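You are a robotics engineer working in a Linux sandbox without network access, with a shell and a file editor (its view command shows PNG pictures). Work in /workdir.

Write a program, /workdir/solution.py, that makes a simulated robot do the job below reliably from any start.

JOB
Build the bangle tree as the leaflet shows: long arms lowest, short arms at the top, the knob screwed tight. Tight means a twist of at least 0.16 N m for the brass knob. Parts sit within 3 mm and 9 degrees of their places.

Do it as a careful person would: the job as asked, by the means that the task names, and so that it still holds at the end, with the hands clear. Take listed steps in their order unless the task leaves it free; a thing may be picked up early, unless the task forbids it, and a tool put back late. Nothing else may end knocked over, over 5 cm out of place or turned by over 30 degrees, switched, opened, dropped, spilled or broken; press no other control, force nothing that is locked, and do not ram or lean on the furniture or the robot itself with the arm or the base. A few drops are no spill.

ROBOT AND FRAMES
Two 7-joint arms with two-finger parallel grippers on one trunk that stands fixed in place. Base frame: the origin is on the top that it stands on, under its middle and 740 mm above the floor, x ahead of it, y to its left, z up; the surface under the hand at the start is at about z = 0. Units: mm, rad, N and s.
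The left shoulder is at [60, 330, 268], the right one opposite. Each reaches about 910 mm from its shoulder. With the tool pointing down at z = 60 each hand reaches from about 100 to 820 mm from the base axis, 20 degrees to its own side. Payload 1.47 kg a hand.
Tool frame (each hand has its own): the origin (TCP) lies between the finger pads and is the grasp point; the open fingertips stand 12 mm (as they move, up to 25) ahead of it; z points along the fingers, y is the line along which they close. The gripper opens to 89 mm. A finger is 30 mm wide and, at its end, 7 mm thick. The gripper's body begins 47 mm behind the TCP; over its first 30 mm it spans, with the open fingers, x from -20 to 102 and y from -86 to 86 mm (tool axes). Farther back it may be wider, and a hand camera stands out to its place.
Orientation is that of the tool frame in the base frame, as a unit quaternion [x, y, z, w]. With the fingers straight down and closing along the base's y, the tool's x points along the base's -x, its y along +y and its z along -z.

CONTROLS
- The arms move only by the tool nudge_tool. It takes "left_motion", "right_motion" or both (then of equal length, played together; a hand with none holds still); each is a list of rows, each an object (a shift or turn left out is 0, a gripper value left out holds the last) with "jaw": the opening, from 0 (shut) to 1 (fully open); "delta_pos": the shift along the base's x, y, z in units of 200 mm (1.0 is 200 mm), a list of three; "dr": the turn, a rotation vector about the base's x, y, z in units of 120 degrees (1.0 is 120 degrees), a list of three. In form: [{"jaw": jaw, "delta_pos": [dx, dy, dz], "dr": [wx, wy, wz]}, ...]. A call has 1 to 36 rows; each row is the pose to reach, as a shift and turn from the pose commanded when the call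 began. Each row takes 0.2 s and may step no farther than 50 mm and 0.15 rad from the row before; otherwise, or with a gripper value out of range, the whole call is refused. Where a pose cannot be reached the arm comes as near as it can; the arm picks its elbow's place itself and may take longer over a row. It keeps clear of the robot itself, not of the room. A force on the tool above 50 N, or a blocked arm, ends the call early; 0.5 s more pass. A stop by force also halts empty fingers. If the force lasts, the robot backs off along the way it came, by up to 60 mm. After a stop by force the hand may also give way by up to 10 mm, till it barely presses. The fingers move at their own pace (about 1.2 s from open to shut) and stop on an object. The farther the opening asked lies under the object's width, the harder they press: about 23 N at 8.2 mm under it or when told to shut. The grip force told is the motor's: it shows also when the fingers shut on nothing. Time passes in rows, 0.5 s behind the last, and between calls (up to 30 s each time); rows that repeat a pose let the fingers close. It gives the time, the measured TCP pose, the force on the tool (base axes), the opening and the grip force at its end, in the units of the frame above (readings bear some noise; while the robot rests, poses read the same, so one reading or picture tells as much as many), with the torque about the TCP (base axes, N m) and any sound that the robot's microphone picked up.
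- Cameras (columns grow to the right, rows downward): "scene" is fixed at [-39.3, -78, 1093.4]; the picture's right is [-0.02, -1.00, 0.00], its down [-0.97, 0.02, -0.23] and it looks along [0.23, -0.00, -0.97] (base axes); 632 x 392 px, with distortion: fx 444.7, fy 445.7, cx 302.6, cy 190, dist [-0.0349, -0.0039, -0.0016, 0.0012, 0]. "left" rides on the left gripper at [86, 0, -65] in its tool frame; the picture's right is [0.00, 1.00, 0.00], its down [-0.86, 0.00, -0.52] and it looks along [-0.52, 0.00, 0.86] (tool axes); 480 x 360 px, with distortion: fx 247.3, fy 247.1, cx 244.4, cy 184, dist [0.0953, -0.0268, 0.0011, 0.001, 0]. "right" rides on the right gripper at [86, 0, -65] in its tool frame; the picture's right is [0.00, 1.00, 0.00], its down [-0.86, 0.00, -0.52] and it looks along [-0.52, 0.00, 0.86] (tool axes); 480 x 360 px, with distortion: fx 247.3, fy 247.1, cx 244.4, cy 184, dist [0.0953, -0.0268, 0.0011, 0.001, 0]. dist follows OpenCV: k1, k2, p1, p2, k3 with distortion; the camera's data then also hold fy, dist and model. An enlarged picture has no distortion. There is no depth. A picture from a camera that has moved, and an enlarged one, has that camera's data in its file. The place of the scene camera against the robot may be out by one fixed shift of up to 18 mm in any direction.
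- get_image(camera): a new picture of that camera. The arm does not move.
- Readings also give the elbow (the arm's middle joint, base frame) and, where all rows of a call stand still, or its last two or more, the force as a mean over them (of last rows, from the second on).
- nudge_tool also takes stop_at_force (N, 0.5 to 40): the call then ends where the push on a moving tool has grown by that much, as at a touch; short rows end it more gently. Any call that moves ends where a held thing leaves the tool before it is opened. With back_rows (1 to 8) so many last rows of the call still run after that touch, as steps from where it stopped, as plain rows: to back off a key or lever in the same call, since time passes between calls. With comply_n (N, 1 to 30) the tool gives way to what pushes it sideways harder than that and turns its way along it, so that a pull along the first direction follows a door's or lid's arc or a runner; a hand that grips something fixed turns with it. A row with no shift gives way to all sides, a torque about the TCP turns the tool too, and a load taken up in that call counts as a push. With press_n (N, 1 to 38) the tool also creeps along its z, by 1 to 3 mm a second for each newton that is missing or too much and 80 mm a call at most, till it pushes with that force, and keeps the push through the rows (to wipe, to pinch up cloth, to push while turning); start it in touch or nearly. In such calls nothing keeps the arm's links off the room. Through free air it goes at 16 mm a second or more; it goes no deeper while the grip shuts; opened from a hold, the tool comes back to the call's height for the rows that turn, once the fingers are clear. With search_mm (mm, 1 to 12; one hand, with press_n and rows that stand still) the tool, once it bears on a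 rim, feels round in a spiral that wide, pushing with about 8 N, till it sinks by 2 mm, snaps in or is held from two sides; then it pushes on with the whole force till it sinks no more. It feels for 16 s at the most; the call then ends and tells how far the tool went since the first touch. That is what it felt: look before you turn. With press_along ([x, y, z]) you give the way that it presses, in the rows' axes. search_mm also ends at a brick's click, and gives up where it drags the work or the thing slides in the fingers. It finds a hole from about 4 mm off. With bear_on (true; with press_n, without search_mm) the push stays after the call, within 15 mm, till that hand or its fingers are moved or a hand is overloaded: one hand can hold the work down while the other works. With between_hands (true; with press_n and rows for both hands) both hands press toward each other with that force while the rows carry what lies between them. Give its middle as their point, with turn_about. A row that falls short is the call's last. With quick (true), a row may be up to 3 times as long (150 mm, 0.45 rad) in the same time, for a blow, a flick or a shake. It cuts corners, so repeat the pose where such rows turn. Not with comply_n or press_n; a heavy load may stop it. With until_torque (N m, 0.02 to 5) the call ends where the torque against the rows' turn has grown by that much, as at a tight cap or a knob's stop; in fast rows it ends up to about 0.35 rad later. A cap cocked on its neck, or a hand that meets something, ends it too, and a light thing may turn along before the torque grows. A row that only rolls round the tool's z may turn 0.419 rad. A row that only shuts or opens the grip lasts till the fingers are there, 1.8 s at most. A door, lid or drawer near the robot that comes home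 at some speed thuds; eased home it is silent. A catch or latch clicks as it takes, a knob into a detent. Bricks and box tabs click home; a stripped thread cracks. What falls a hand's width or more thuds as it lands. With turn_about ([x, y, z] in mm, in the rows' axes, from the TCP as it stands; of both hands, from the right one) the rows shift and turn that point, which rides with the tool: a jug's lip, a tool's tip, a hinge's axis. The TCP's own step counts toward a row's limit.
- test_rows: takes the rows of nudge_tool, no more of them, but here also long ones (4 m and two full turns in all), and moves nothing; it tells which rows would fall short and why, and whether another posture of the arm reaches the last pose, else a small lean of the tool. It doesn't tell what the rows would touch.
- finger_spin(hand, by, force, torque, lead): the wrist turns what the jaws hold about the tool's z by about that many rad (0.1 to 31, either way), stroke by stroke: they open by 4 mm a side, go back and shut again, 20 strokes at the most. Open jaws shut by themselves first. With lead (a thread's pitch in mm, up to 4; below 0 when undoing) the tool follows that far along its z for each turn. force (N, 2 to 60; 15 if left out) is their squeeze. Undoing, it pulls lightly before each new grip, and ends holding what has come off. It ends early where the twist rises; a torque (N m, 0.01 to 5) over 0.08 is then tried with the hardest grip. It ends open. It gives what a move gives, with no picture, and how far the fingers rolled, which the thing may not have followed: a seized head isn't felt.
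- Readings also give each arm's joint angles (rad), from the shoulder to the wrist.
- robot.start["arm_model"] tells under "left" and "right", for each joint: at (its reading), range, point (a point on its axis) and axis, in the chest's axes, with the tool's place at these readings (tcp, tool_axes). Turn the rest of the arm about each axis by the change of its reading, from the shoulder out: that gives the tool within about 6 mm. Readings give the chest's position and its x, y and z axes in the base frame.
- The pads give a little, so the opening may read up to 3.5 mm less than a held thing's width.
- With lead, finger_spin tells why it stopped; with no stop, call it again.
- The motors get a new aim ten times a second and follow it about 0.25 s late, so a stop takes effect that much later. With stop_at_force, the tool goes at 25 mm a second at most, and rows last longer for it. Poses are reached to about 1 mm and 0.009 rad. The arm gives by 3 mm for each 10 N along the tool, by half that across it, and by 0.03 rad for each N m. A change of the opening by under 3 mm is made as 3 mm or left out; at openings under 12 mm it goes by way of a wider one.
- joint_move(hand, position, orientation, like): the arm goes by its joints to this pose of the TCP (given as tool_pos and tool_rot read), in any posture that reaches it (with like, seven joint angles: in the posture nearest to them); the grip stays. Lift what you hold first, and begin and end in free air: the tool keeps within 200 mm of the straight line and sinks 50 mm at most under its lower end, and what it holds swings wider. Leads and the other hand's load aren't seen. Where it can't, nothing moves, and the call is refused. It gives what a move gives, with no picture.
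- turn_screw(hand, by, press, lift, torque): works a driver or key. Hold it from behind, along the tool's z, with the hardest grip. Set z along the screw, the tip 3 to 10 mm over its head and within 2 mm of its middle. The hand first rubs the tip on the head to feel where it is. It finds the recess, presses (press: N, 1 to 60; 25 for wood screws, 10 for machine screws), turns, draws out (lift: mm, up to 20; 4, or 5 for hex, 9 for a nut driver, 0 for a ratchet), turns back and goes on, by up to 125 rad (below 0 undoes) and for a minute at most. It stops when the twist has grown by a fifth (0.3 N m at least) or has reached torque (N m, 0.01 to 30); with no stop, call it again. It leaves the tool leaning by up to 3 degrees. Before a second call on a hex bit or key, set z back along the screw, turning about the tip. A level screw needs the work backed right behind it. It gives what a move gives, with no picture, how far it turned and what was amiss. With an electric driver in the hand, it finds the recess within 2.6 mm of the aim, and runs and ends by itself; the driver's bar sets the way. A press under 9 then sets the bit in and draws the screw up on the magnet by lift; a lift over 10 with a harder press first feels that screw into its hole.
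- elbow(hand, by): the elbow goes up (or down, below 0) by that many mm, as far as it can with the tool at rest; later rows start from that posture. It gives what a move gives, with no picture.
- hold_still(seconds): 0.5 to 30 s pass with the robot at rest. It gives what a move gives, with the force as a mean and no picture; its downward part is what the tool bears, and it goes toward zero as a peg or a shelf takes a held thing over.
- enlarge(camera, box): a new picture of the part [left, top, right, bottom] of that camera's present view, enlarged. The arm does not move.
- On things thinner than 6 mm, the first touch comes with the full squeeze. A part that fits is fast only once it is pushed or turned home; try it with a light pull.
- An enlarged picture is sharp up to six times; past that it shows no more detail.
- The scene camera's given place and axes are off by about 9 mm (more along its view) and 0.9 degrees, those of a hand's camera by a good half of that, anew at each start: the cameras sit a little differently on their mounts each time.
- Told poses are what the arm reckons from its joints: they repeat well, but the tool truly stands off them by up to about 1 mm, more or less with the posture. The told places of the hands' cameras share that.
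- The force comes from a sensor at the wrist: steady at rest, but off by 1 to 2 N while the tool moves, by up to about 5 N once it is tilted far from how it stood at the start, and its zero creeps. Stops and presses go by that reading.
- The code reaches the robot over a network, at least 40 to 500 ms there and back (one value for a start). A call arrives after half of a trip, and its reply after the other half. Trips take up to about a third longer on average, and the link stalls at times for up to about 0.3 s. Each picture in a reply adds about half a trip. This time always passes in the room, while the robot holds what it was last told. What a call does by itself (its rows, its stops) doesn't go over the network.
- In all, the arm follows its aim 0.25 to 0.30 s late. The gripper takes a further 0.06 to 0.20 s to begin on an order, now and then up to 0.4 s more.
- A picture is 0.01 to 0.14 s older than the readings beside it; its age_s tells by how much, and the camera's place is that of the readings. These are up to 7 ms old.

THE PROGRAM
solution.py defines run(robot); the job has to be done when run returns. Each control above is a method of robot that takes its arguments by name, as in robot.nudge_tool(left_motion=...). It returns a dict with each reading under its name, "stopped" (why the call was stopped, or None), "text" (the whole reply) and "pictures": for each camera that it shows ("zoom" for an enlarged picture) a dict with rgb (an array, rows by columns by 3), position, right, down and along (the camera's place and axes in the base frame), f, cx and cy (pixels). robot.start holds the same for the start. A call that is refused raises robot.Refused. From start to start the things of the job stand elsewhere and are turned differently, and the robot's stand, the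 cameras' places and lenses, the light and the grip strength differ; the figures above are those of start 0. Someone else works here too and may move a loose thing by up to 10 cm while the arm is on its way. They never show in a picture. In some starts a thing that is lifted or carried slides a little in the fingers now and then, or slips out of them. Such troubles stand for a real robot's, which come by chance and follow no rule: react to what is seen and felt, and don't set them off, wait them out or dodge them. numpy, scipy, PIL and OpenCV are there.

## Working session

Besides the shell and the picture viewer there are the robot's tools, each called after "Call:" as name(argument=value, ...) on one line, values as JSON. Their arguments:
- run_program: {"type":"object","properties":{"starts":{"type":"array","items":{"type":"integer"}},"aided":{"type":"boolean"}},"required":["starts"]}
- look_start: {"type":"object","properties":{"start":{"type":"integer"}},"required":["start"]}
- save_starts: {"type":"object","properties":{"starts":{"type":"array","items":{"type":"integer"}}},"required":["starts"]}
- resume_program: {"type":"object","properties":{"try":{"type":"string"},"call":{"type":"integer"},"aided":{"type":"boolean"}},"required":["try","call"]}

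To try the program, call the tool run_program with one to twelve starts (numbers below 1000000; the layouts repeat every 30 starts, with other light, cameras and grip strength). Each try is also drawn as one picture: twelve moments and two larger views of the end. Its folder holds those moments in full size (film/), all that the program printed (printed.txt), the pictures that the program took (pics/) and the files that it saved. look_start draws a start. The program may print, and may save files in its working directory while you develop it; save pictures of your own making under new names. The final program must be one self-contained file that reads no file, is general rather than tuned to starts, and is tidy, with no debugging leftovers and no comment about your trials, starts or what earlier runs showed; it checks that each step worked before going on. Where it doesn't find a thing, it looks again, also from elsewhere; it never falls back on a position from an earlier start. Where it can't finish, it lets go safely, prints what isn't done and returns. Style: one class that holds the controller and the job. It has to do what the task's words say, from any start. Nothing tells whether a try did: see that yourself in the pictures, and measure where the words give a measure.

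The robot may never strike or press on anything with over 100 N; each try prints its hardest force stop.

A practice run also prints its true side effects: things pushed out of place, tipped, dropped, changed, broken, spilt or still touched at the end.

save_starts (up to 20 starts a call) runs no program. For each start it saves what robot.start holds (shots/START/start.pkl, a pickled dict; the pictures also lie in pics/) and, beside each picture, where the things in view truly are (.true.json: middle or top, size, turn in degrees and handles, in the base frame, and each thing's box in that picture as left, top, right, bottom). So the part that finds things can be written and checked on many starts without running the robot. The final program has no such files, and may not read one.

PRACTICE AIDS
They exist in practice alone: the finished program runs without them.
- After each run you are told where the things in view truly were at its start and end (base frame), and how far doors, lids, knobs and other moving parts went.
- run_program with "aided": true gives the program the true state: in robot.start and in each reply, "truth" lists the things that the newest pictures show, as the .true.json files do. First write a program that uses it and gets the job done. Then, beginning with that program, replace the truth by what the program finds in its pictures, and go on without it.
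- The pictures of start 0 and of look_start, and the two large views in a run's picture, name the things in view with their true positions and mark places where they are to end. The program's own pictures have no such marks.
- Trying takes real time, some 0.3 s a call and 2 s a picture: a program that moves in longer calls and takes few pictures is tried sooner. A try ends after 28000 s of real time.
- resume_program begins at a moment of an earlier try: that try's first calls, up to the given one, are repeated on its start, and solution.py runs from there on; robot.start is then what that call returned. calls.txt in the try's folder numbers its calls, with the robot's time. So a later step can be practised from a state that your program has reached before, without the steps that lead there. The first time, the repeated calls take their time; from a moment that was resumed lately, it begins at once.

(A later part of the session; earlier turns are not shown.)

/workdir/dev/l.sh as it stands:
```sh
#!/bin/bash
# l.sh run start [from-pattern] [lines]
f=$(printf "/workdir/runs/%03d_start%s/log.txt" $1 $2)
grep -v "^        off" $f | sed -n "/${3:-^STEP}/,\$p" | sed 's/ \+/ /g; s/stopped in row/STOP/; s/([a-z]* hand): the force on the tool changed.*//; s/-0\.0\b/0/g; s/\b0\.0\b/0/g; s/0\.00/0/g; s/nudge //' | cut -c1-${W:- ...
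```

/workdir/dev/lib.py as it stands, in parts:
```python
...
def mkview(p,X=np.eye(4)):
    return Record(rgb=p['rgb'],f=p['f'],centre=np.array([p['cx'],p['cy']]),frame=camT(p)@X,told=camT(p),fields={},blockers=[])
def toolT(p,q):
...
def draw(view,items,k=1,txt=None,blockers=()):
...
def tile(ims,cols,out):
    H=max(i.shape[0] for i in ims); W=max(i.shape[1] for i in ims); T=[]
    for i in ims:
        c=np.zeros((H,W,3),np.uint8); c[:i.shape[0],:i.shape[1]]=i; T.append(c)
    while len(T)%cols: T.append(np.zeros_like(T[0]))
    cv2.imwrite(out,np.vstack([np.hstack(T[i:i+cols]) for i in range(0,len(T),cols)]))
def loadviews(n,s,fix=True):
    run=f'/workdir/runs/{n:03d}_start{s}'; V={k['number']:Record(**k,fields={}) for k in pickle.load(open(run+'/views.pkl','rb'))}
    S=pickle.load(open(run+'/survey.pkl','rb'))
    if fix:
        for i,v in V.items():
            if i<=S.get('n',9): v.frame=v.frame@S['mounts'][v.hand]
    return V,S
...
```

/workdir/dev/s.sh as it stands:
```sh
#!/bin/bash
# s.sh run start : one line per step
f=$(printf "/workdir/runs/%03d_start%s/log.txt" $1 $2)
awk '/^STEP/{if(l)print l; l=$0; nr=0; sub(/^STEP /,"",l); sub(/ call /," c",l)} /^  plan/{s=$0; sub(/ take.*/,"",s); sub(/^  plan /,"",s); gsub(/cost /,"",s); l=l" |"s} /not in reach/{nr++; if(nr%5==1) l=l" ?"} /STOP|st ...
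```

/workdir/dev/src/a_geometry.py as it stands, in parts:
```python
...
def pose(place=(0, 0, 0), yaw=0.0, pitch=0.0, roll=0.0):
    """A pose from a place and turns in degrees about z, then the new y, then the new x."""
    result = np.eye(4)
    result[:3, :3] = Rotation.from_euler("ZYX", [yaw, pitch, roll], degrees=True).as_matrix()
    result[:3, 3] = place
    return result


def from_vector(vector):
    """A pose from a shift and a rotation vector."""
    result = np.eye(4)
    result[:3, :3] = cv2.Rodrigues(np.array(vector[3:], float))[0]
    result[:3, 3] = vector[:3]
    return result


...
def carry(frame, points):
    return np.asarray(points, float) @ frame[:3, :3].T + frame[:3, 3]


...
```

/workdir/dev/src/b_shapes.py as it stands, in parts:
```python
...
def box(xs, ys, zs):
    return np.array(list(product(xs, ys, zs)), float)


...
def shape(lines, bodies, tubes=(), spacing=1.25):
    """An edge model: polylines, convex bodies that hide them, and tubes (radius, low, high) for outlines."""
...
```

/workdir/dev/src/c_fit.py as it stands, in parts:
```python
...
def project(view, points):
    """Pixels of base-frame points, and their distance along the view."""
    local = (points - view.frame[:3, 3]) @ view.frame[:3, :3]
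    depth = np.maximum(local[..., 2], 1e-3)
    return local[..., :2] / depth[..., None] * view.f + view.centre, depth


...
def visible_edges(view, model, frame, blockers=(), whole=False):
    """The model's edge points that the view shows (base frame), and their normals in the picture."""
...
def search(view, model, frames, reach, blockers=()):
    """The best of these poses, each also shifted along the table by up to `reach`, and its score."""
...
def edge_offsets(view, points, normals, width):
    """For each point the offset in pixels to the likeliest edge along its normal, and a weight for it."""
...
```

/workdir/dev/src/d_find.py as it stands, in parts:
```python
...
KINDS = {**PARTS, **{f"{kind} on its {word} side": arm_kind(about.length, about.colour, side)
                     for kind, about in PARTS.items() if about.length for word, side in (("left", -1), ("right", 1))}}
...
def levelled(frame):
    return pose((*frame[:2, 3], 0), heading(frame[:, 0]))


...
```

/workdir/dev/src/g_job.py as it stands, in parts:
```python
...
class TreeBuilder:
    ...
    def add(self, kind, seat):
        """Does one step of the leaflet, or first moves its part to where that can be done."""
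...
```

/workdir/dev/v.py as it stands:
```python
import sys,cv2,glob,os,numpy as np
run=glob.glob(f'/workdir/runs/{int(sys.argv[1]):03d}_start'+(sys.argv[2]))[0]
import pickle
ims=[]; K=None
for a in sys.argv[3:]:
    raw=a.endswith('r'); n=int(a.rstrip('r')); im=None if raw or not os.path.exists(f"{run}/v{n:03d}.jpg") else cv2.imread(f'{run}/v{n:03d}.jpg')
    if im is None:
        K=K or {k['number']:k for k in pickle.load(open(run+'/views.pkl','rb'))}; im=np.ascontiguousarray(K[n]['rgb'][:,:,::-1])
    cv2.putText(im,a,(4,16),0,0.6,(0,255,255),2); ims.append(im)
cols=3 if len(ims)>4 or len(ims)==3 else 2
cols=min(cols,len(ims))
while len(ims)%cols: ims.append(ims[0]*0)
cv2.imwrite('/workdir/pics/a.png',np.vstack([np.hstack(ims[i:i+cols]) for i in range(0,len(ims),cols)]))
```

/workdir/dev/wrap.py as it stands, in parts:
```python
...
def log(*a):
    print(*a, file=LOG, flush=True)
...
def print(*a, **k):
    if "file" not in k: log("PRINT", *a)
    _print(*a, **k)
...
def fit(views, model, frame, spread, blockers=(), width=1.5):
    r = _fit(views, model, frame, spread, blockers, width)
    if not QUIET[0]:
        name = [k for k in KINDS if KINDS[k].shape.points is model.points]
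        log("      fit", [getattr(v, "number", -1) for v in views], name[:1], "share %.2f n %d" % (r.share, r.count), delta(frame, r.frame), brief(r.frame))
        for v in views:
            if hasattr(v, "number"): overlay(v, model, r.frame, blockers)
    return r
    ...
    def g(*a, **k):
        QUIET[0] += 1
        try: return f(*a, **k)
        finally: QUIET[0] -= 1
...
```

```bash
cd /workdir && cp -r dev/src dev/src_027 && W=190 dev/l.sh 27 19 "^STEP 15" 110
```

```text
STEP 15 short arm t 1710.9 call 1361
 plan short arm right fit cost 4.2 take [59.2 -155.4 31.4|38.6 24.0 180.0] give [414.6 -296.2 199.4|30.7 24.0 180.0]
 t1713.7 r 1 [403.3 -313.3 269.4|19.6 7.7 179.5] F [ 0.9 -0.1 -1.1] o 22.4 j3 0.9 j7 -0.7 e 515 
 t1717.9 r 16 [59.3 -155.2 86.7|38.5 23.8 179.8] F [ 1.3 0.1 -1.1] o 22.4 j3 1.2 j7 -0.3 e 360 
 fit [185] ['short arm'] share 0.78 n 183 (0.12 0 0.23|-0.05 -0.04 -0.39) [40.5 -173.7 0.2|38.2 0 0]
 t1721.8 r 3 [60.6 -158.1 65.7|38.0 24.1 179.8] F [ 1.2 0. -1. ] o 22.4 j3 1.1 j7 -0.1 e 465 
 t1724.6 r 7 [59.9 -157.6 31.3|38.1 24.1 180.0] F [ 1.1 -0.2 -1.2] o 22.4 j3 1.0 j7 0.1 e 545 
 t1726.2 r 1 [60.0 -157.3 31.4|38.1 23.9 -179.9] F [ 1. -0.2 -1.2] o 8.0 j3 1.0 j7 0 e 545 
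 t1730.8 r 18 [415.3 -296.0 241.2|31.0 23.9 -179.7] F [ 0.9 0.1 -1.1] o 8.0 j3 0.4 j7 -0.3 e 564 
 fit [186] [] share 0.79 n 347 (0.36 -1.44 0.72|-0.36 0.11 0.42) [356.0 -330.4 0.7|123.2 0.1 -0.4]
 t1734.0 r 1 [414.7 -295.9 239.2|31.1 24.0 -179.7] F [ 0.7 0. -1.1] o 8.0 j3 0.4 j7 -0.3 e 563 
 t1735.8 r 4 [386.2 -248.6 239.3|30.4 23.9 179.8] F [ 1.1 -0.2 -1.4] o 8.0 j3 0.4 j7 -0.2 e 565 
 fit [187] ['short arm'] share 0.67 n 4 (0 -0 -0.64|-0 0.47 -0) [364.6 -262.1 207.3|30.4 0.4 -0.1]
 t1739.4 r 5 [442.6 -343.6 239.4|30.4 23.9 179.8] F [ 1.1 -0.2 -1.2] o 8.0 j3 0.3 j7 -0.4 e 561 
 fit [188] ['short arm'] share 0.67 n 4 (-0 -0 0|-0 -0 -0) [420.9 -356.7 207.5|30.4 0.4 -0.1]
 fit [187, 188] ['pale hub'] share 0.89 n 881 (0.53 0.44 1.31|0.05 -0.10 0.27) [355.3 -330.9 165.3|30.9 -0.1 0]
 t1743.0 r 4 [414.6 -295.3 237.5|30.8 23.3 179.9] F [ 1.1 -0.3 -1.1] o 8.0 j3 0.4 j7 -0.3 e 564 
 t1744.5 r 3 [414.6 -294.7 225.1|30.8 23.4 179.9] F [1. 0.3 0.3] o 8.0 j3 0.4 j7 -0.3 e 563 
 t1745.7 r 1 [415.1 -294.9 223.2|30.8 23.5 180.0] F [2.1 1.6 3.6] o 8.0 j3 0.4 j7 -0.3 e 563 
 t1749.7 r 15 [415.7 -294.6 205.8|30.8 23.4 179.8] F [2.9 1.2 3.3] o 8.0 j3 0.4 j7 -0.3 e 563 
 t1751.8 r 5 [414.4 -295.4 200.7|30.8 23.4 179.9] F [ 0.8 0.1 -0.4] o 8.0 j3 0.4 j7 -0.3 e 563 STOP 5 
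 fit [189] ['short arm'] share 0.83 n 5 (0 0 -1.09|0 0.80 0) [392.5 -308.0 167.5|30.9 0.8 0]
 fit [190] [] share 0.87 n 154 (0.69 -1.29 0.88|-0.14 0.01 0.02) [355.7 -330.2 0.9|122.8 0 -0.1]
 t1756.7 r 1 [414.0 -294.9 200.5|31.0 23.4 -179.7] F [ 0.9 0. -1.2] o 17.2 j3 0.4 j7 -0.3 e 563 
 t1758.3 r 3 [414.0 -295.2 230.3|31.0 23.5 -179.9] F [ 0.9 -0.1 -1. ] o 17.2 j3 0.4 j7 -0.3 e 564 
 t1762.5 r 14 [392.7 -363.9 269.5|-39.7 7.9 -180.0] F [ 1. 0.1 -1.3] o 17.2 j3 0.2 j7 0.4 e 558 
 fit [191] ['foot'] share 0.71 n 109 (0.11 -1.25 0.64|-0.06 0.02 0) [356.0 -330.7 0.6|122.8 0 -0.1]
 fit [191] ['pale hub'] share 0.80 n 224 (-0.14 -0.02 0.11|0.13 0.08 0.17) [355.2 -330.1 164.1|30.8 0.1 0.1]
 fit [191] ['short arm'] share 0.35 n 62 (-0.58 -0.34 0.53|1.21 1.07 1.33) [392.8 -308.3 167.8|32.0 4.1 1.3]
 t1767.7 r 9 [350.5 -322.5 279.4|-59.6 -18.1 179.9] F [ 1. -0.1 -1.5] o 17.2 j3 0.5 j7 1.0 e 487 
 fit [192] ['foot'] share 0.82 n 74 (-1.22 0.03 0.37|0 0.02 0) [356.7 -330.7 0.4|122.8 0 0]
 fit [192] ['pale hub'] share 0.76 n 293 (-0.28 0.05 0.67|-0.16 -0.04 -0.26) [355.8 -330.1 164.7|30.6 0 -0.2]
 fit [192] ['short arm'] share 0.73 n 136 (-1.04 1.61 1.95|-0.23 2.46 -3.94) [392.2 -306.8 169.2|26.7 5.4 -0.5]
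 t1772.7 r 8 [349.3 -291.7 240.3|-80.3 -31.2 -179.6] F [ 0.8 0. -1.2] o 17.2 j3 0.9 j7 1.5 e 472 
 fit [193] ['foot'] share 0.78 n 62 (-0.51 0.16 0.56|-0.23 0.09 -0) [356.8 -331.2 0.6|122.8 0.1 -0.2]
 t1776.6 r 3 [348.8 -292.0 259.5|-80.0 -30.7 -179.9] F [ 0.9 0. -1.4] o 17.2 j3 0.9 j7 1.4 e 472 
 fit [194, 195] [] share 0.76 n 803 (-0.87 -0.20 0.29|-0.14 0.29 -0.26) [356.4 -330.8 0.3|122.5 0.3 -0.1]
 t1786.4 r 9 [367.0 -348.6 277.3|-59.8 -5.1 180.0] F [ 0.8 0.2 -1.5] o 17.2 j3 0.4 j7 0.8 e 526 
 fit [196] ['foot'] share 0.80 n 123 (0.33 0.88 0.17|0.13 -0.01 0) [356.7 -331.0 0.2|122.5 0 0.1]
 fit [196] ['pale hub'] share 0.79 n 350 (-0.55 0.35 0.85|-0.01 0.31 0.43) [355.4 -330.3 164.9|30.7 0.3 0]
 fit [196] ['short arm'] share 0.34 n 52 (0.37 0.65 -0.45|1.59 2.18 1.70) [394.5 -307.4 167.6|32.1 2.2 1.6]
 t1789.6 r 1 [366.5 -348.5 277.7|-59.7 -5.2 180.0] F [ 0.9 0.1 -1.5] o 17.2 j3 0.4 j7 0.8 e 525 
 t1794.0 r 17 [415.6 -294.3 232.4|30.3 22.6 179.7] F [ 0.9 0. -1.1] o 17.2 j3 0.3 j7 -0.3 e 564 
 t1796.5 r 8 [416.0 -295.3 202.3|30.1 22.6 179.8] F [ 0.9 0. -1. ] o 17.2 j3 0.3 j7 -0.3 e 563 
 t1798.1 r 1 [415.5 -294.9 202.2|30.2 22.6 -180.0] F [ 0. 1.7 -0.9] o 8.0 j3 0.3 j7 -0.3 e 563 
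PRINT Setback: the short arm isn't in its place
 t1800.5 r 7 [415.5 -295.8 269.6|30.3 22.7 180.0] F [ 1.1 0. -1.8] o 8.0 j3 0.3 j7 -0.3 e 565 
 t1805.1 r 16 [376.2 -541.1 244.3|-51.5 22.6 -179.6] F [ 1.1 0.1 -1.5] o 8.0 j3 -0.1 j7 0.2 e 561 
 t1813.3 r 36 [375.3 -540.0 68.0|-51.8 22.6 -179.9] F [ 1. -0.3 -1. ] o 8.0 j3 0 j7 0.2 e 540 heard: thud
 t1814.9 r 3 [375.4 -540.3 53.4|-51.8 22.6 -179.9] F [ 0.7 -0.3 -1.2] o 8.0 j3 0 j7 0.2 e 536 
 t1818.5 r 11 [375.5 -539.5 33.9|-51.8 22.6 -179.9] F [ 0.7 -0.4 -0.6] o 8.0 j3 0 j7 0.2 e 530 STOP 11 
 t1819.7 r 1 [375.5 -539.5 33.8|-51.8 22.6 -179.9] F [ 0.8 -0.2 -1.2] o 17.2 j3 0 j7 0.2 e 530 
 t1821.3 r 3 [375.4 -539.8 64.2|-51.8 22.6 -180.0] F [ 0.9 -0.1 -1.5] o 17.2 j3 0 j7 0.2 e 539 
 t1822.8 r 1 [375.4 -539.7 64.0|-51.8 22.6 -179.9] F [ 1.1 -0.2 -1.2] o 14.4 j3 0 j7 0.2 e 539 
 t1827.2 r 15 [348.5 -291.3 240.0|-80.3 -31.2 179.9] F [ 1. -0.1 -1.6] o 14.4 j3 0.8 j7 1.6 e 502 
 fit [197] ['foot'] share 0.82 n 71 (-0.21 -0.22 0.11|-0.21 0.47 0) [357.0 -331.1 0.1|122.5 0.5 -0.2]
 t1831.0 r 3 [349.2 -291.7 260.3|-80.2 -31.0 179.9] F [ 1.1 0. -1.7] o 14.4 j3 0.8 j7 1.6 e 500 
 fit [198, 199] [] share 0.32 n 280 (0.87 -0.34 -0.03|-0.18 -0.23 -0.73) [356.5 -331.0 0|77.8 -0.2 -0.2]
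PRINT Setback: the foot isn't where it was
 t1838.8 r 1 [348.9 -291.7 260.2|-80.2 -31.0 179.9] F [ 1. -0.1 -1.6] o 14.4 j3 0.8 j7 1.6 e 500 
 t1840.7 r 3 [350.1 -291.5 239.5|-79.7 -31.0 179.9] F [ 0.9 0. -1.8] o 14.4 j3 0.8 j7 1.6 e 502 
 fit [200] ['foot'] share 0.82 n 71 (-1.65 -0.48 0.40|-0.22 0.46 0) [357.0 -330.9 0.4|122.5 0.5 -0.2]
 t1844.5 r 3 [350.3 -291.7 260.0|-79.8 -31.0 -180.0] F [ 1.4 -0.1 -1.8] o 14.4 j3 0.7 j7 1.6 e 501 
 fit [201, 202] [] share 0.32 n 280 (0.77 -0.54 -0.02|-0.04 -0.28 -0.95) [356.7 -331.1 0|77.6 -0.3 0]
PRINT Setback: the foot isn't where it was
 t1851.8 r 3 [350.4 -292.0 269.8|-79.8 -31.0 -180.0] F [ 1.2 0.1 -2.1] o 14.4 j3 0.7 j7 1.6 e 500 
 t1852.7 r 1 [350.4 -291.9 269.7|-79.8 -31.0 -180.0] F [ 1.1 0.1 -1.9] o 14.4 j3 0.7 j7 1.6 e 500 
 t1855.5 r 7 [350.5 -291.8 239.7|-80.4 -31.0 -180.0] F [ 1.2 -0.1 -1.5] o 14.4 j3 0.8 j7 1.6 e 503 
 fit [203] ['foot'] share 0.83 n 72 (-0.77 -0.97 0.05|-0.23 0.47 -0) [356.9 -331.0 0.1|122.5 0.5 -0.2]
 t1859.5 r 3 [349.8 -291.5 259.4|-80.1 -30.9 -179.9] F [ 1.3 -0.2 -1.5] o 14.4 j3 0.8 j7 1.6 e 501 
 fit [204, 205] [] share 0.31 n 275 (0.82 -0.39 -0.04|-0.12 -0.26 -0.75) [356.5 -331.0 0|77.8 -0.3 -0.1]
PRINT Setback: the foot isn't where it was
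 t1866.9 r 3 [349.6 -291.0 270.1|-80.1 -30.9 -179.9] F [ 1.2 -0.1 -1.8] o 14.4 j3 0.7 j7 1.6 e 500 
 t1867.9 r 1 [349.6 -290.9 270.0|-80.3 -31.0 -179.9] F [ 1.1 -0.1 -1.8] o 14.4 j3 0.7 j7 1.6 e 501 
 t1870.6 r 7 [350.0 -292.1 239.5|-80.3 -31.0 -179.9] F [ 1.1 0. -1.4] o 14.4 j3 0.8 j7 1.6 e 503 
 fit [206] ['foot'] share 0.83 n 74 (-1.74 -0.35 -0.13|-0.21 0.47 -0) [356.9 -331.0 -0.1|122.5 0.5 -0.2]
 t1874.5 r 3 [350.2 -291.7 260.1|-80.1 -30.9 -179.9] F [ 1.2 0. -1.7] o 14.4 j3 0.7 j7 1.6 e 501 
 fit [207, 208] [] share 0.31 n 272 (-0.28 -0.52 0.07|-0.22 0.01 -0.01) [356.5 -330.8 0.1|124.5 0 -0.2]
PRINT Setback: the foot isn't where it was
 t1882.3 r 1 [350.1 -291.7 260.4|-79.8 -31.0 -179.9] F [ 1. 0. -1.7] o 14.4 j3 0.7 j7 1.6 e 501 
 t1884.3 r 3 [350.0 -292.3 239.5|-79.7 -31.0 179.9] F [ 1. -0.1 -1.5] o 14.4 j3 0.8 j7 1.6 e 503 
 fit [209] ['foot'] share 0.83 n 73 (-0.70 -0.91 -0.10|-0.21 0.45 -0) [356.7 -331.1 -0.1|122.5 0.5 -0.2]
 t1888.2 r 3 [349.6 -291.1 260.2|-79.8 -31.0 -179.9] F [ 1.1 0. -2.1] o 14.4 j3 0.7 j7 1.6 e 501 
 fit [210, 211] [] share 0.31 n 275 (-0.02 -0.59 0.07|-0.23 0.07 -0) [356.2 -330.6 0.1|124.5 0.1 -0.2]
PRINT Setback: the foot isn't where it was
 t1895.3 r 1 [349.6 -291.0 260.2|-79.8 -31.0 -179.9] F [ 1.1 0.1 -1.9] o 14.4 j3 0.7 j7 1.6 e 501 
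 t1897.3 r 3 [349.8 -292.5 239.2|-79.9 -31.0 179.8] F [ 1.2 -0.2 -1.9] o 14.4 j3 0.8 j7 1.6 e 503 
 fit [212] ['foot'] share 0.82 n 72 (-1.70 -0.58 0.03|-0.22 0.47 -0) [356.8 -330.9 0|122.5 0.5 -0.2]
 t1901.3 r 3 [349.9 -291.5 260.4|-79.9 -31.0 -180.0] F [ 1.1 -0.1 -1.7] o 14.4 j3 0.7 j7 1.6 e 501 
 fit [213, 214] [] share 0.32 n 277 (0.79 -0.32 -0.03|-0.09 -0.26 -0.83) [356.3 -330.9 0|77.7 -0.3 -0.1]
PRINT Setback: the foot isn't where it was
 t1908.5 r 3 [349.8 -291.2 270.0|-79.9 -31.0 180.0] F [ 1.1 0. -1.9] o 14.4 j3 0.7 j7 1.6 e 501 
 t1909.4 r 1 [349.7 -291.2 269.8|-79.9 -31.0 180.0] F [ 1. 0.1 -1.9] o 14.4 j3 0.7 j7 1.6 e 501 
 t1912.1 r 7 [349.7 -291.5 239.3|-79.9 -31.1 179.9] F [ 1.3 -0.2 -1.5] o 14.4 j3 0.8 j7 1.6 e 504 
 fit [215] ['foot'] share 0.84 n 71 (-1.70 -0.50 0.20|-0.23 0.47 -0) [356.9 -330.8 0.2|122.5 0.5 -0.2]
 t1915.8 r 3 [349.6 -291.9 260.0|-79.9 -31.0 -180.0] F [ 1.1 0.1 -1.7] o 14.4 j3 0.7 j7 1.6 e 501 
 fit [216, 217] [] share 0.31 n 270 (0.85 -0.35 -0.02|-0.09 -0.24 -0.80) [356.4 -330.7 0|77.7 -0.2 -0.1]
PRINT Setback: the foot isn't where it was
 t1923.7 r 3 [349.8 -291.3 270.0|-79.9 -31.0 -180.0] F [ 0.9 -0.2 -1.7] o 14.4 j3 0.7 j7 1.6 e 501 
 t1924.7 r 1 [349.8 -291.3 269.9|-79.9 -31.0 -180.0] F [ 1.2 0. -1.6] o 14.4 j3 0.7 j7 1.6 e 501 
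 t1927.4 r 7 [350.0 -291.4 239.5|-79.9 -31.1 179.9] F [ 0.9 0. -1.4] o 14.4 j3 0.8 j7 1.6 e 502 
 fit [218] ['foot'] share 0.82 n 72 (-0.67 -0.94 0.05|-0.22 0.43 0) [356.8 -330.9 0.1|122.5 0.4 -0.2]
 t1931.3 r 3 [350.0 -292.0 259.9|-80.4 -31.0 -179.8] F [ 1.1 0.2 -1.5] o 14.4 j3 0.8 j7 1.6 e 500 
 fit [219, 220] [] share 0.31 n 274 (0.89 -1.19 -0.03|-0.09 -0.27 -0.83) [356.3 -330.9 0|77.7 -0.3 -0.1]
PRINT Setback: the foot isn't where it was
 t1939.2 r 3 [349.9 -291.1 270.1|-80.3 -31.0 -179.9] F [ 0.8 0. -1.6] o 14.4 j3 0.7 j7 1.6 e 500 
 t1940.1 r 1 [349.8 -291.0 270.0|-80.3 -31.0 -179.9] F [ 0.9 0.1 -1.5] o 14.4 j3 0.7 j7 1.6 e 500 
 t1942.8 r 7 [349.6 -291.5 239.5|-79.7 -31.1 180.0] F [ 1.4 0. -1.7] o 14.4 j3 0.8 j7 1.6 e 502 
 fit [221] ['foot'] share 0.80 n 70 (-0.86 -0.74 -0.26|-0.21 0.47 0) [356.6 -331.2 -0.3|122.5 0.5 -0.2]
 t1946.5 r 3 [349.5 -292.1 259.9|-79.9 -31.1 -179.9] F [ 1.1 0.2 -1.7] o 14.4 j3 0.7 j7 1.6 e 500 
```

```bash
cd /workdir && dev/s.sh 27 19; cat dev/armstat.py
```

```text
0 - t 0.0 c0
0 - t 136.2 c71 |medium arm right move 6.3 s
0 dish t 176.5 c89 |dish right fit 1.7 !!the dish isn't where it was
0 dish t 211.2 c115 |dish right fit 2.6 s s s s s s s s s s s !!the dish has shifted in the fingers s
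0 dish t 370.8 c246 |dish right fit 2.4 ? !!the right hand would fall short s
0 dish t 430.6 c290 |dish right fit 2.1 !!the dish isn't where it was
0 dish t 462.1 c316 |dish right fit 2.4 !!the dish isn't where it was
0 dish t 494.9 c342 |dish right fit 3.6 !!the dish isn't where it was
0 dish t 527.4 c368 |dish right fit 3.6 s
1 pale hub t 582.2 c409 |pale hub right fit 1.3 s
2 long arm t 634.3 c450 |long arm right fit 1.6
3 long arm t 685.3 c497 |long arm right fit 1.7
4 long arm t 736.0 c544 |long arm right fit 2.1
5 long arm t 788.0 c591 |foot right move 0.2 s
5 long arm t 817.3 c616 |long arm right fit 8.2 s
6 spool t 883.5 c659 |spool right fit 7.1 s
7 dark hub t 947.1 c700 |dark hub right fit 2.1 s
8 medium arm t 995.2 c741 |medium arm right fit 1.2
9 medium arm t 1047.6 c788 |medium arm right fit 1.7
10 medium arm t 1099.0 c835 |medium arm right fit 1.7
11 medium arm t 1149.7 c882 |medium arm right fit 4.5 s s
12 spool t 1203.8 c933 |spool right fit 6.1 s
13 pale hub t 1250.2 c974 |pale hub right fit 2.4 s
14 short arm t 1295.0 c1015 |short arm right fit 1.2 s s s s s s s s s s s s !!the short arm isn't in its place
14 short arm t 1657.4 c1314 |short arm right fit 1.2
15 short arm t 1710.9 c1361 |short arm right fit 4.2 s !!the short arm isn't in its place s !!the foot isn't where it was !!the foot isn't where it was !!the foot isn't w
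import sys,re,glob,numpy as np
num=r'(-?[\d.]+)'
for n in sys.argv[1:]:
  for f in sorted(glob.glob('/workdir/runs/%03d_start*/log.txt'%int(n))):
    for step in open(f).read().split('\nSTEP ')[1:]:
        m=re.search(r'plan (\w+) arm (\w+) fit.*give \[\S+ \S+ (\S+)\|(\S+) (\S+)',step)
        if not m or 'arm' not in step.split('\n')[0]: continue
        z0=float(m.group(3)); fits=re.findall(r"fit \[(\d+)\] \['\w+ arm'\] share (\S+) n (\d+) \((\S+) (\S+) (\S+)\|(\S+) (\S+) (\S+)\) \[\S+ \S+ (\S+)\|\S+ (\S+)",step)
        if len(fits)<3: continue
        stops=[float(x)-z0 for x in re.findall(r'nudge \d+ \[\S+ \S+ (\S+)\|.*stopped in row',step)]
        print(f.split('/')[3][9:].ljust(2),m.group(1)[0],m.group(2)[0],'L%3.0f'%float(m.group(5)),'|',' '.join('%s:%.1f/%s z%+.1f p%+.1f'%(a[0],float(a[1]),a[2],float(a[5]),float(a[7])) for a in fits[1:2]),'|',' '.join('%.1f/%s z%+.1f p%+.1f'%(float(a[1]),a[2],float(a[5]),float(a[7])) for a in fits[3:4]),'| end %.1f z%+.1f p%s'%(float(fits[-1][1]),float(fits[-1][5]),fits[-1][10]),'|',' '.join('%.0f'%s for s in stops))
```

```bash
cd /workdir && python3 dev/armstat.py 27 > /tmp/as.txt; wc -l /tmp/as.txt; awk -F'|' '{n=split($5,a," "); bad=0; for(i=1;i<=n;i++) if(a[i]>8) bad=1; if(bad) print}' /tmp/as.txt; echo; shuf -n 12 --random-source=/tmp/as.txt /tmp/as.txt
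```

```text
103 /tmp/as.txt
1  l r L-30 | 34:0.8/99 z-0.6 p-0.4 | 0.9/47 z-0.5 p-0.7 | end 0.9 z+0.6 p4.0 | 17 1
18 m r L 12 | 108:0.8/58 z+0.2 p-0.2 | 0.9/59 z+1.3 p+1.9 | end 0.9 z+0.2 p3.6 | 16
19 m r L 12 | 120:0.9/107 z+0.2 p-0.1 | 0.0/0 z+0.0 p+0.0 | end 0.9 z+0.2 p3.3 | 15 -1
19 s r L  0 | 135:0.5/16 z+1.4 p+0.8 | 0.6/21 z+0.2 p+0.5 | end 0.1 z+0.3 p-0.3 | 12 12 12 10 11 10 10 10 9 14 10 7
4  m l L  0 | 82:0.7/121 z+0.3 p-0.6 | 0.8/115 z-3.5 p-4.1 | end 0.9 z+0.4 p3.5 | 16
4  s l L 12 | 112:0.9/20 z-0.2 p-0.9 | 0.8/5 z-0.0 p-0.0 | end 1.0 z-0.1 p2.8 | 15 15
5  l r L 12 | 42:0.9/111 z+1.5 p-1.1 | 0.8/89 z-1.4 p-1.4 | end 0.9 z-0.0 p3.6 | 17 17 16 17 18 18 15
5  s l L 24 | 110:1.0/6 z-0.0 p+0.0 | 0.8/5 z-0.2 p+0.2 | end 0.9 z-0.1 p3.5 | 17 17 16 16 15 16 16 14 15 16 16 16 15 15
5  s l L  0 | 129:0.9/28 z-0.3 p-2.2 | 1.0/14 z-0.4 p+0.4 | end 0.9 z+0.3 p0.9 | 16 16 16 15 15 15 13 9
6  l r L 12 | 51:0.8/71 z+0.2 p-1.1 | 0.8/58 z-0.6 p-0.3 | end 0.9 z-0.5 p1.8 | 18 18 17 18 18 18 18 16 -0

2  m l L  0 | 94:0.9/125 z-0.1 p+0.1 | 0.0/0 z+0.0 p-0.0 | end 0.9 z+0.4 p3.5 | 
19 l r L 12 | 75:0.9/102 z+0.8 p-0.4 | 0.9/114 z-0.1 p-0.0 | end 0.9 z+0.6 p3.0 | 
19 l r L 12 | 85:0.9/108 z+0.6 p-0.6 | 0.9/232 z+0.2 p-0.5 | end 0.9 z+0.2 p3.5 | 0
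16 m r L  0 | 69:0.7/64 z+0.2 p-0.5 | 0.9/62 z-0.2 p-0.1 | end 0.9 z+0.3 p4.2 | 
6  l r L 12 | 51:0.8/71 z+0.2 p-1.1 | 0.8/58 z-0.6 p-0.3 | end 0.9 z-0.5 p1.8 | 18 18 17 18 18 18 18 16 -0
2  l r L 12 | 42:0.7/97 z+0.2 p-0.2 | 0.7/91 z+0.3 p+0.6 | end 0.9 z-0.6 p3.4 | 
16 m r L  0 | 81:0.8/69 z-1.6 p-1.2 | 0.9/64 z-0.0 p+0.1 | end 0.9 z-0.3 p2.6 | 
19 s r L  0 | 135:0.5/16 z+1.4 p+0.8 | 0.6/21 z+0.2 p+0.5 | end 0.1 z+0.3 p-0.3 | 12 12 12 10 11 10 10 10 9 14 10 7
5  m l L 12 | 74:0.7/63 z+1.5 p+1.3 | 0.7/63 z+1.6 p+1.9 | end 0.8 z+1.1 p3.6 | 
19 s r L 24 | 187:0.7/4 z-0.6 p+0.5 | 0.8/5 z-1.1 p+0.8 | end 0.3 z-0.5 p2.2 | 1 -166
28 m l L 12 | 78:0.8/120 z-2.8 p-0.5 | 0.0/0 z+0.0 p+0.0 | end 0.9 z+0.2 p2.9 | 
1  l r L 12 | 48:0.8/101 z+0.2 p-0.3 | 0.8/84 z+0.1 p-0.3 | end 0.9 z-0.2 p2.3 | -0
```

```bash
cd /workdir && cat > dev/armstat2.py <<'EOF'
import sys,re,glob,numpy as np,collections
tab=collections.defaultdict(list)
for n in sys.argv[1:]:
  for f in sorted(glob.glob('/workdir/runs/%03d_start*/log.txt'%int(n))):
    for step in open(f).read().split('\nSTEP ')[1:]:
        m=re.search(r'plan (\w+) arm (\w+) fit.*take \[\S+ \S+ \S+\|(\S+).*give \[\S+ \S+ (\S+)\|(\S+) (\S+)',step)
        if not m or 'arm' not in step.split('\n')[0]: continue
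        z0=float(m.group(4)); fits=re.findall(r"fit \[(\d+)\] \['\w+ arm'\] share (\S+) n (\d+) \((\S+) (\S+) (\S+)\|(\S+) (\S+) (\S+)\) \[\S+ \S+ (\S+)\|(\S+) (\S+)",step)
        if len(fits)<3: continue
        stops=[float(x)-z0 for x in re.findall(r'nudge \d+ \[\S+ \S+ (\S+)\|.*stopped in row',step)]
        flip=abs((float(m.group(3))-float(fits[0][10])+180)%360-180)>90
        tab[('head side' if flip else 'hook side',round(float(m.group(6))))].append((sum(s>8 for s in stops),float(fits[0][9]),f.split('/')[3][9:],fits[0][0],m.group(1)[0]))
for k in sorted(tab): print(k,len(tab[k]),'z mean %.2f sd %.2f'%(np.mean([t[1] for t in tab[k]]),np.std([t[1] for t in tab[k]])),[t for t in tab[k] if t[0]])
EOF
python3 dev/armstat2.py 27 24 23
```

```text
('head side', -30) 10 z mean 0.60 sd 1.43 [(1, 0.0, '1', '32', 'l')]
('head side', -15) 1 z mean 0.10 sd 0.00 []
('head side', 0) 13 z mean 0.48 sd 0.42 []
('head side', 12) 5 z mean 1.20 sd 0.76 [(1, 1.9, '19', '118', 'm')]
('head side', 24) 1 z mean 0.60 sd 0.00 []
('hook side', 0) 30 z mean 0.17 sd 0.53 [(11, 0.9, '19', '133', 's'), (1, 0.4, '4', '80', 'm'), (8, 1.8, '5', '127', 's')]
('hook side', 12) 35 z mean 0.20 sd 0.41 [(1, 0.2, '18', '106', 'm'), (2, 1.2, '4', '110', 's'), (7, -0.1, '5', '40', 'l'), (8, 1.0, '6', '49', 'l')]
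('hook side', 24) 8 z mean 0.22 sd 0.36 [(14, 0.9, '5', '108', 's')]
```

```bash
cd /workdir && cat > dev/t15.py <<'EOF'
from lib import *
ims=[]
for s,n,kind in ((5,108,'short arm'),(5,127,'short arm'),(6,49,'long arm'),(19,133,'short arm'),(4,110,'short arm'),(5,40,'long arm')):
    V,S=loadviews(27,s); v=V[n]
    import re
    L=open(f'/workdir/runs/027_start{s}/log.txt').read()
    m=re.search(r"fit \[%d\] \[.*?\] share.*\[(\S+) (\S+) (\S+)\|(\S+) "%n,L); x,y,z,yaw=map(float,m.groups())
    f0=pose((x,y,z),yaw); A=KINDS[kind]; head=(-A.length/2+3.6,0,0)
    out=[]
    for sz in (1,0.3,0.05):
        fr,_=search(v,A.shape,[levelled(f0)],4)
        r=fit([v],A.shape,fr,(5,5,sz,0.001,0.001,0.1))
        out.append('z%.2f dx%.2f sh%.2f'%(r.frame[2,3],carry(inv(f0)@r.frame,head)[0]-head[0],r.share))
    print(s,n,out)
    ims.append(draw(v,[(A.shape,f0)],1,f'{s}/{n}'))
tile(ims,3,'/workdir/pics/a.png')
EOF
cd dev && python3 t15.py
```

```text
5 108 ['z0.88 dx0.02 sh0.84', 'z0.52 dx-0.58 sh0.81', 'z0.02 dx-1.46 sh0.79']
5 127 ['z1.79 dx-0.03 sh0.87', 'z0.75 dx-1.04 sh0.83', 'z0.02 dx-1.81 sh0.80']
6 49 ['z-0.04 dx-1.47 sh0.85', 'z0.27 dx-0.96 sh0.85', 'z0.01 dx-1.24 sh0.86']
19 133 ['z1.01 dx0.12 sh0.82', 'z0.55 dx-0.35 sh0.85', 'z0.05 dx-0.81 sh0.85']
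4 110 ['z1.15 dx0.04 sh0.92', 'z0.54 dx-0.81 sh0.92', 'z0.02 dx-1.56 sh0.93']
5 40 ['z-0.09 dx0.02 sh0.94', 'z-0.07 dx0.04 sh0.94', 'z-0.01 dx0.09 sh0.94']
```

View /workdir/pics/a.png

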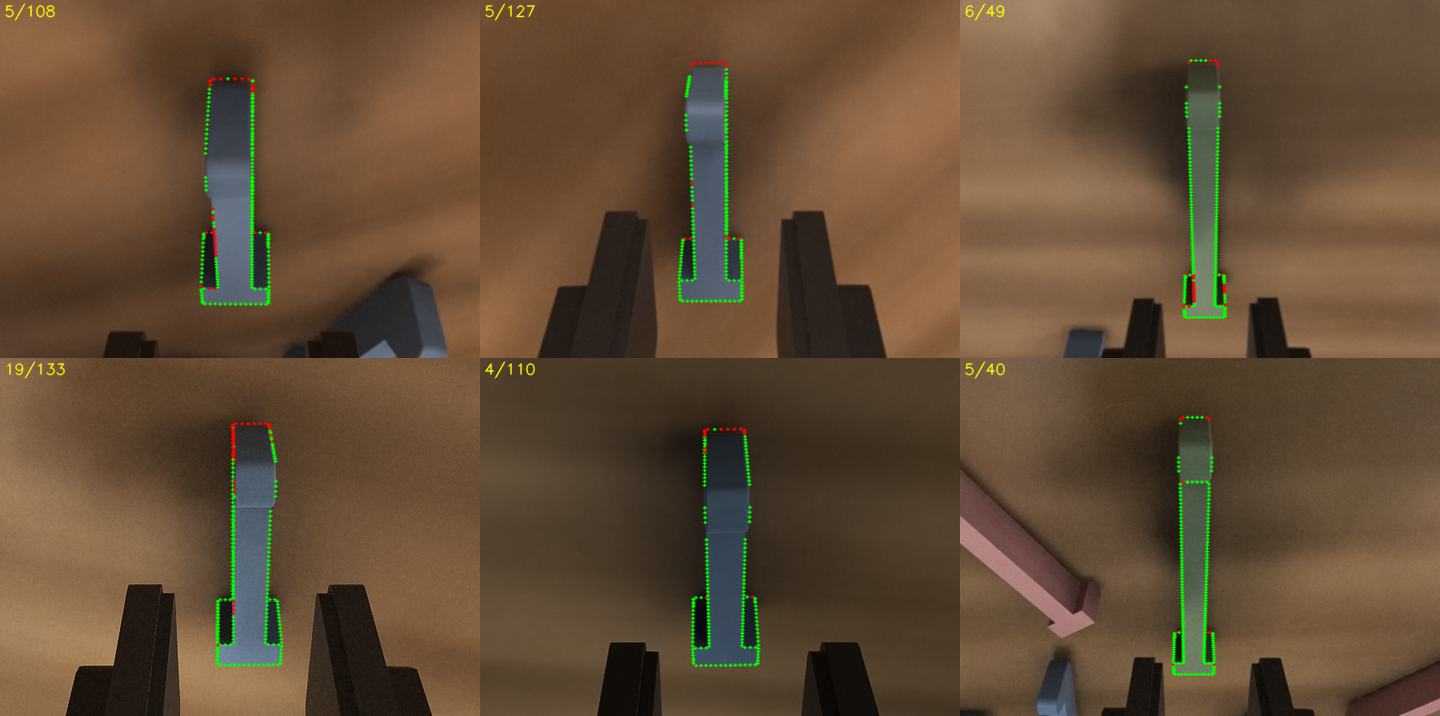

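```bash
cd /workdir && cat > dev/t16.py <<'EOF'
from lib import *
import re
num=r'(\S+)'
rows=[]
def edge(view,frame,x,z,blockers=()):
    m=shape([[(x,-3,z),(x,3,z)]],[box((0,1),(0,1),(900,901))],spacing=0.75)
    P=carry(frame,m.points); 
    return P
for s in (1,2,4,5,6,16,18,19,28):
    V,S=loadviews(27,s)
    for step in open(f'/workdir/runs/027_start{s}/log.txt').read().split('\nSTEP ')[1:]:
        m=re.search(r'plan (\w+ arm) (\w+) fit.*take \[\S+ \S+ \S+\|(\S+).*give \[\S+ \S+ (\S+)\|(\S+) (\S+)',step)
        if not m or 'arm' not in step.split('\n')[0]: continue
        fits=re.findall(r"fit \[(\d+)\] \['\w+ arm'\] share (\S+) n (\d+) \((\S+) (\S+) (\S+)\|(\S+) (\S+) (\S+)\) \[(\S+) (\S+) (\S+)\|(\S+) (\S+) (\S+)\]",step)
        if len(fits)<3: continue
        flip=abs((float(m.group(3))-float(fits[0][12])+180)%360-180)>90
        A=KINDS[m.group(1)]; f=fits[1]; a=list(map(float,f))
        prior=pose(a[9:12],*a[12:15])@inv(from_vector(np.r_[a[3:6],np.radians(a[6:9])]))
        v1=V[int(f[0])]; grip=inv(v1.blockers[0][1])@prior
        for f in fits[1:3]:
            v=V[int(f[0])]; fr=v.blockers[0][1]@grip; v.blockers=v.blockers[:1]
            rows.append(dict(s=s,n=int(f[0]),kind=m.group(1),flip=flip,lean=round(float(m.group(6))),view={k:getattr(v,k) for k in ('rgb','f','centre','frame','blockers')},frame=fr,z=float(fits[0][11])))
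pickle.dump(rows,open('/workdir/dev/inhand.pkl','wb')); print(len(rows))
import collections
seen=set(); ims=[]
for r in rows:
    k=(r['kind'][0],r['flip'],r['lean'])
    if k in seen: continue
    seen.add(k); v=Record(**r['view'],fields={})
    ims.append(cv2.resize(draw(v,[(KINDS[r['kind']].shape,r['frame'])],1,f"{r['s']}/{r['n']} {k}"),None,fx=.75,fy=.75,interpolation=cv2.INTER_AREA))
tile(ims,5,'/workdir/pics/a.png')
EOF
cd dev && python3 t16.py
```

```text
206
```

View /workdir/pics/a.png

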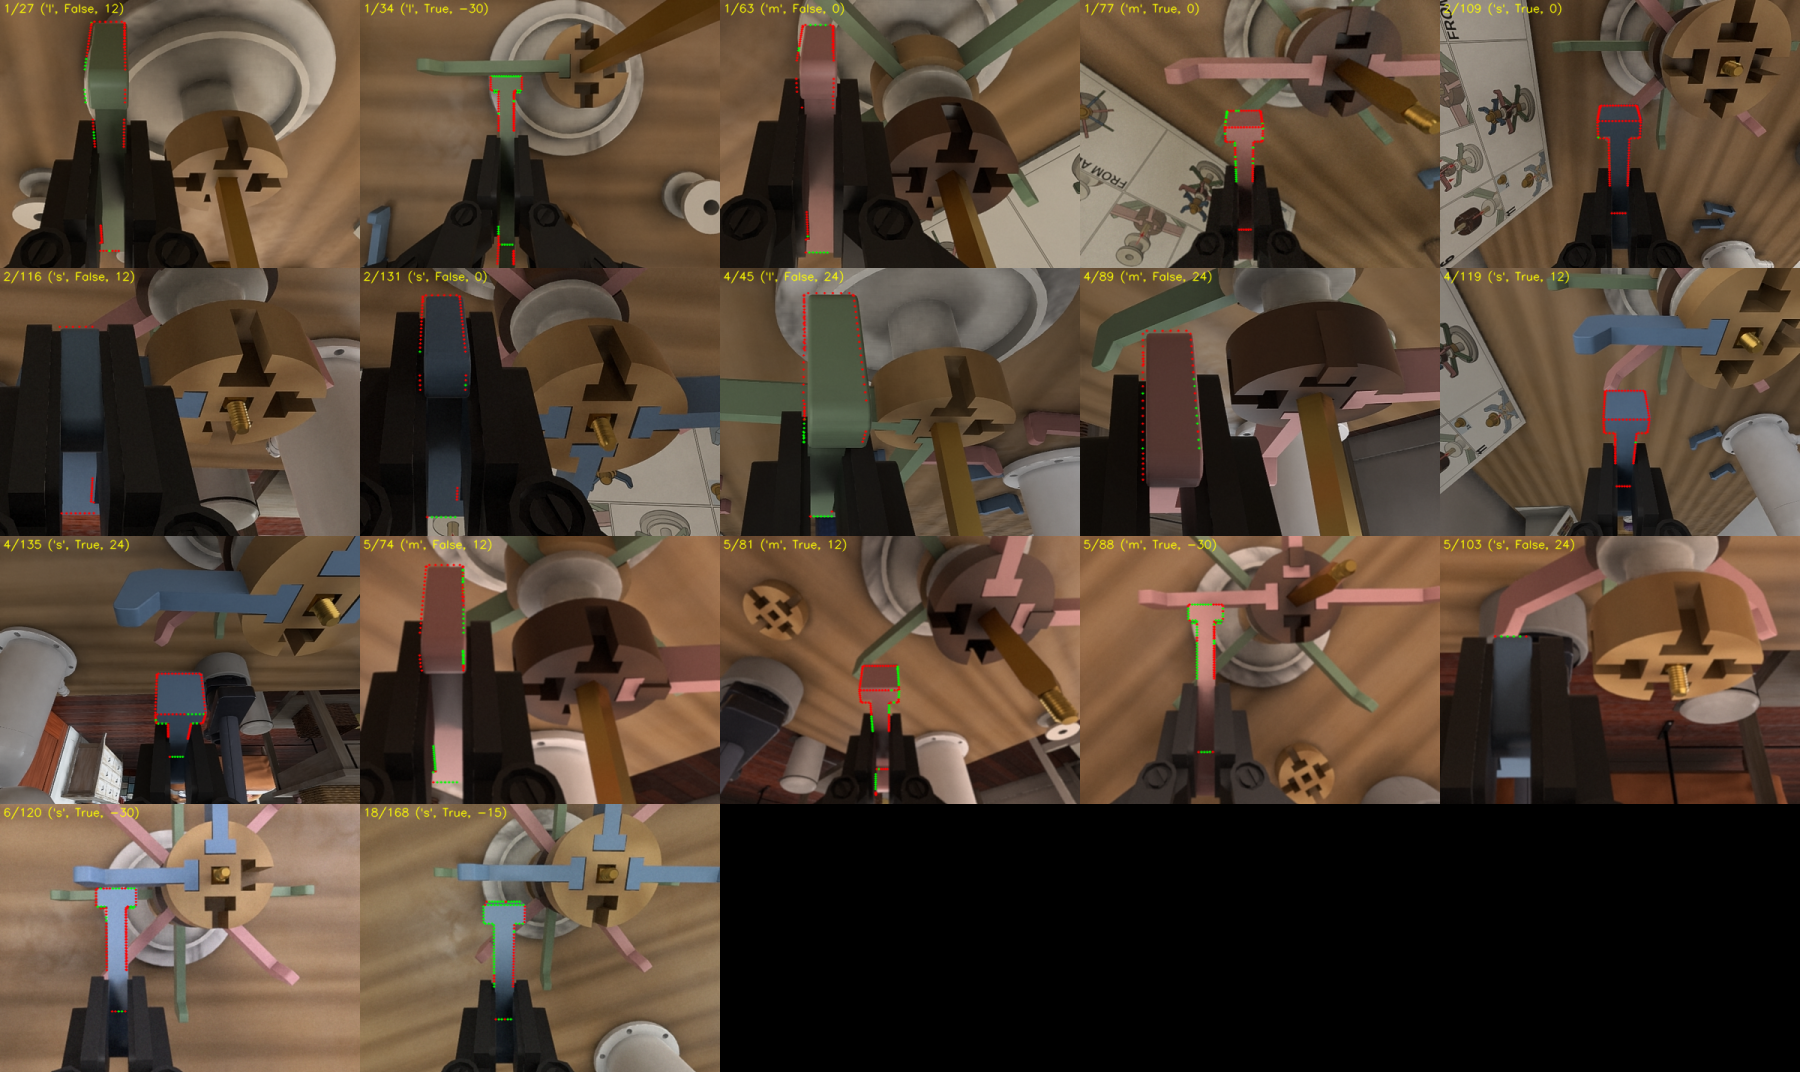

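```bash
cd /workdir && cat > dev/t17.py <<'EOF'
from lib import *
rows=pickle.load(open('/workdir/dev/inhand.pkl','rb'))
def ends(view,kind,frame,width=1.5):
    A=KINDS[kind]; m=Record(**vars(A.shape)); k=np.abs(m.tangents[:,1])>0.9
    out=[]
    for x,z in ((-A.length/2,17.9),(-A.length/2,1.8),(A.length/2-2.65,4.7)):
        sel=k&(np.abs(A.shape.points[:,0]-x)<0.1)&(np.abs(A.shape.points[:,2]-z)<0.1)
        m.points,m.tangents=A.shape.points[sel],A.shape.tangents[sel]
        P,N=visible_edges(view,m,frame)
        if len(P)<3: out.append(None); continue
        px=project(view,P)[1].mean()/view.f
        o,w=edge_offsets(view,P,N,width/px)
        out.append((np.median(o*np.sign(N[:,1]))*px,np.median(w)))
    return out
import collections
tab=collections.defaultdict(list)
for a,b in zip(rows[::2],rows[1::2]):
    E=[ends(Record(**r['view'],fields={}),r['kind'],r['frame']) for r in (a,b)]
    s=''; worst=0
    for i,name in enumerate(('top','foot','toe')):
        es=[e[i] for e in E if e[i]]
        if es:
            s+=' %s '%name+'/'.join('%+.1f(%.1f)'%e for e in es)
            best=max(es,key=lambda e:e[1]); tab[(a['flip'],name)].append(best)
            worst=max(worst,abs(best[0]) if best[1]>0.2 else 9)
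    if worst>0.75: print(a['s'],a['n'],a['kind'][0],'head' if a['flip'] else 'hook',a['lean'],'z',a['z'],s)
for k,v in tab.items():
    v=np.array(v); g=v[v[:,1]>0.2]; print(k,len(v),len(g),'mean %.2f sd %.2f'%(g[:,0].mean(),g[:,0].std()))
EOF
cd dev && python3 t17.py; python3 v.py 27 19 133r 135r 136r 180r
```

```text
2 35 l hook 12 z -0.4  top +0.2(0.9)/+0.1(0.9) toe +0.8(0.8)/+0.8(0.9)
2 71 m hook 0 z 0.1  top +0.5(0.8)/+0.5(0.8) toe +0.9(0.8)/+0.8(0.8)
4 31 l hook 12 z 0.4  top +0.4(0.9)/+0.3(0.7) toe +0.9(0.8)/+0.9(0.8)
4 127 s hook 0 z -0.4  top +1.0(0.8)/+1.0(0.8) toe +0.5(0.9)/+0.5(0.9)
5 42 l hook 12 z -0.1  top +0.8(0.8)/+0.8(0.8) toe +0.3(0.8)/+1.6(0.5)
5 81 m head 12 z 2.0  top -1.1(0.7)/-1.2(0.7) foot -0.8(0.8)/-0.8(0.8)
5 129 s hook 0 z 1.8  top -1.2(0.7)/-1.2(0.7) toe +0.7(0.9)/+0.7(0.9)
6 51 l hook 12 z 1.0  top -0.7(0.8)/-0.6(0.8) toe +0.9(0.8)/+0.9(0.8)
16 81 m hook 0 z 0.3  top -2.3(0.3)/-2.4(0.3) toe -0.3(1.0)/-0.2(1.0)
16 124 s head 0 z 0.3  top +0.7(0.8)/+0.7(0.8) foot +0.8(0.8)/+0.9(0.8)
19 61 l hook 12 z 0.6  top +0.5(0.9)/+0.5(0.9) toe +1.2(0.7)/+1.2(0.7)
19 75 l hook 12 z 1.0  top +0.5(0.9)/+0.6(0.9) toe +0.8(0.9)/+0.8(0.9)
19 106 m head 0 z 1.2  top -2.8(0.2)/-2.8(0.2) foot -1.8(0.5)/-1.8(0.5)
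19 113 m hook 12 z 0.3  top +0.7(0.9)/+0.6(0.9) toe +0.8(0.9)/+0.8(0.8)
19 187 s hook 24 z 0.2  toe -0.9(0.8)/-0.9(0.8)
28 42 l hook 12 z 0.1  top +1.2(0.7)/-1.9(0.5) toe -2.2(0.3)/-1.4(0.3)
28 78 m head 12 z 0.2  top +1.5(0.3)/+1.4(0.3) foot -2.8(0.2)/-2.8(0.2)
28 85 m hook 24 z -0.1  top -1.6(0.6)/-1.0(0.7) toe -0.8(0.8)/-0.8(0.8)
(False, 'top') 68 68 mean 0.01 sd 0.49
(False, 'toe') 73 73 mean 0.32 sd 0.44
(True, 'top') 30 29 mean -0.16 sd 0.45
(True, 'foot') 20 19 mean -0.29 sd 0.49
```

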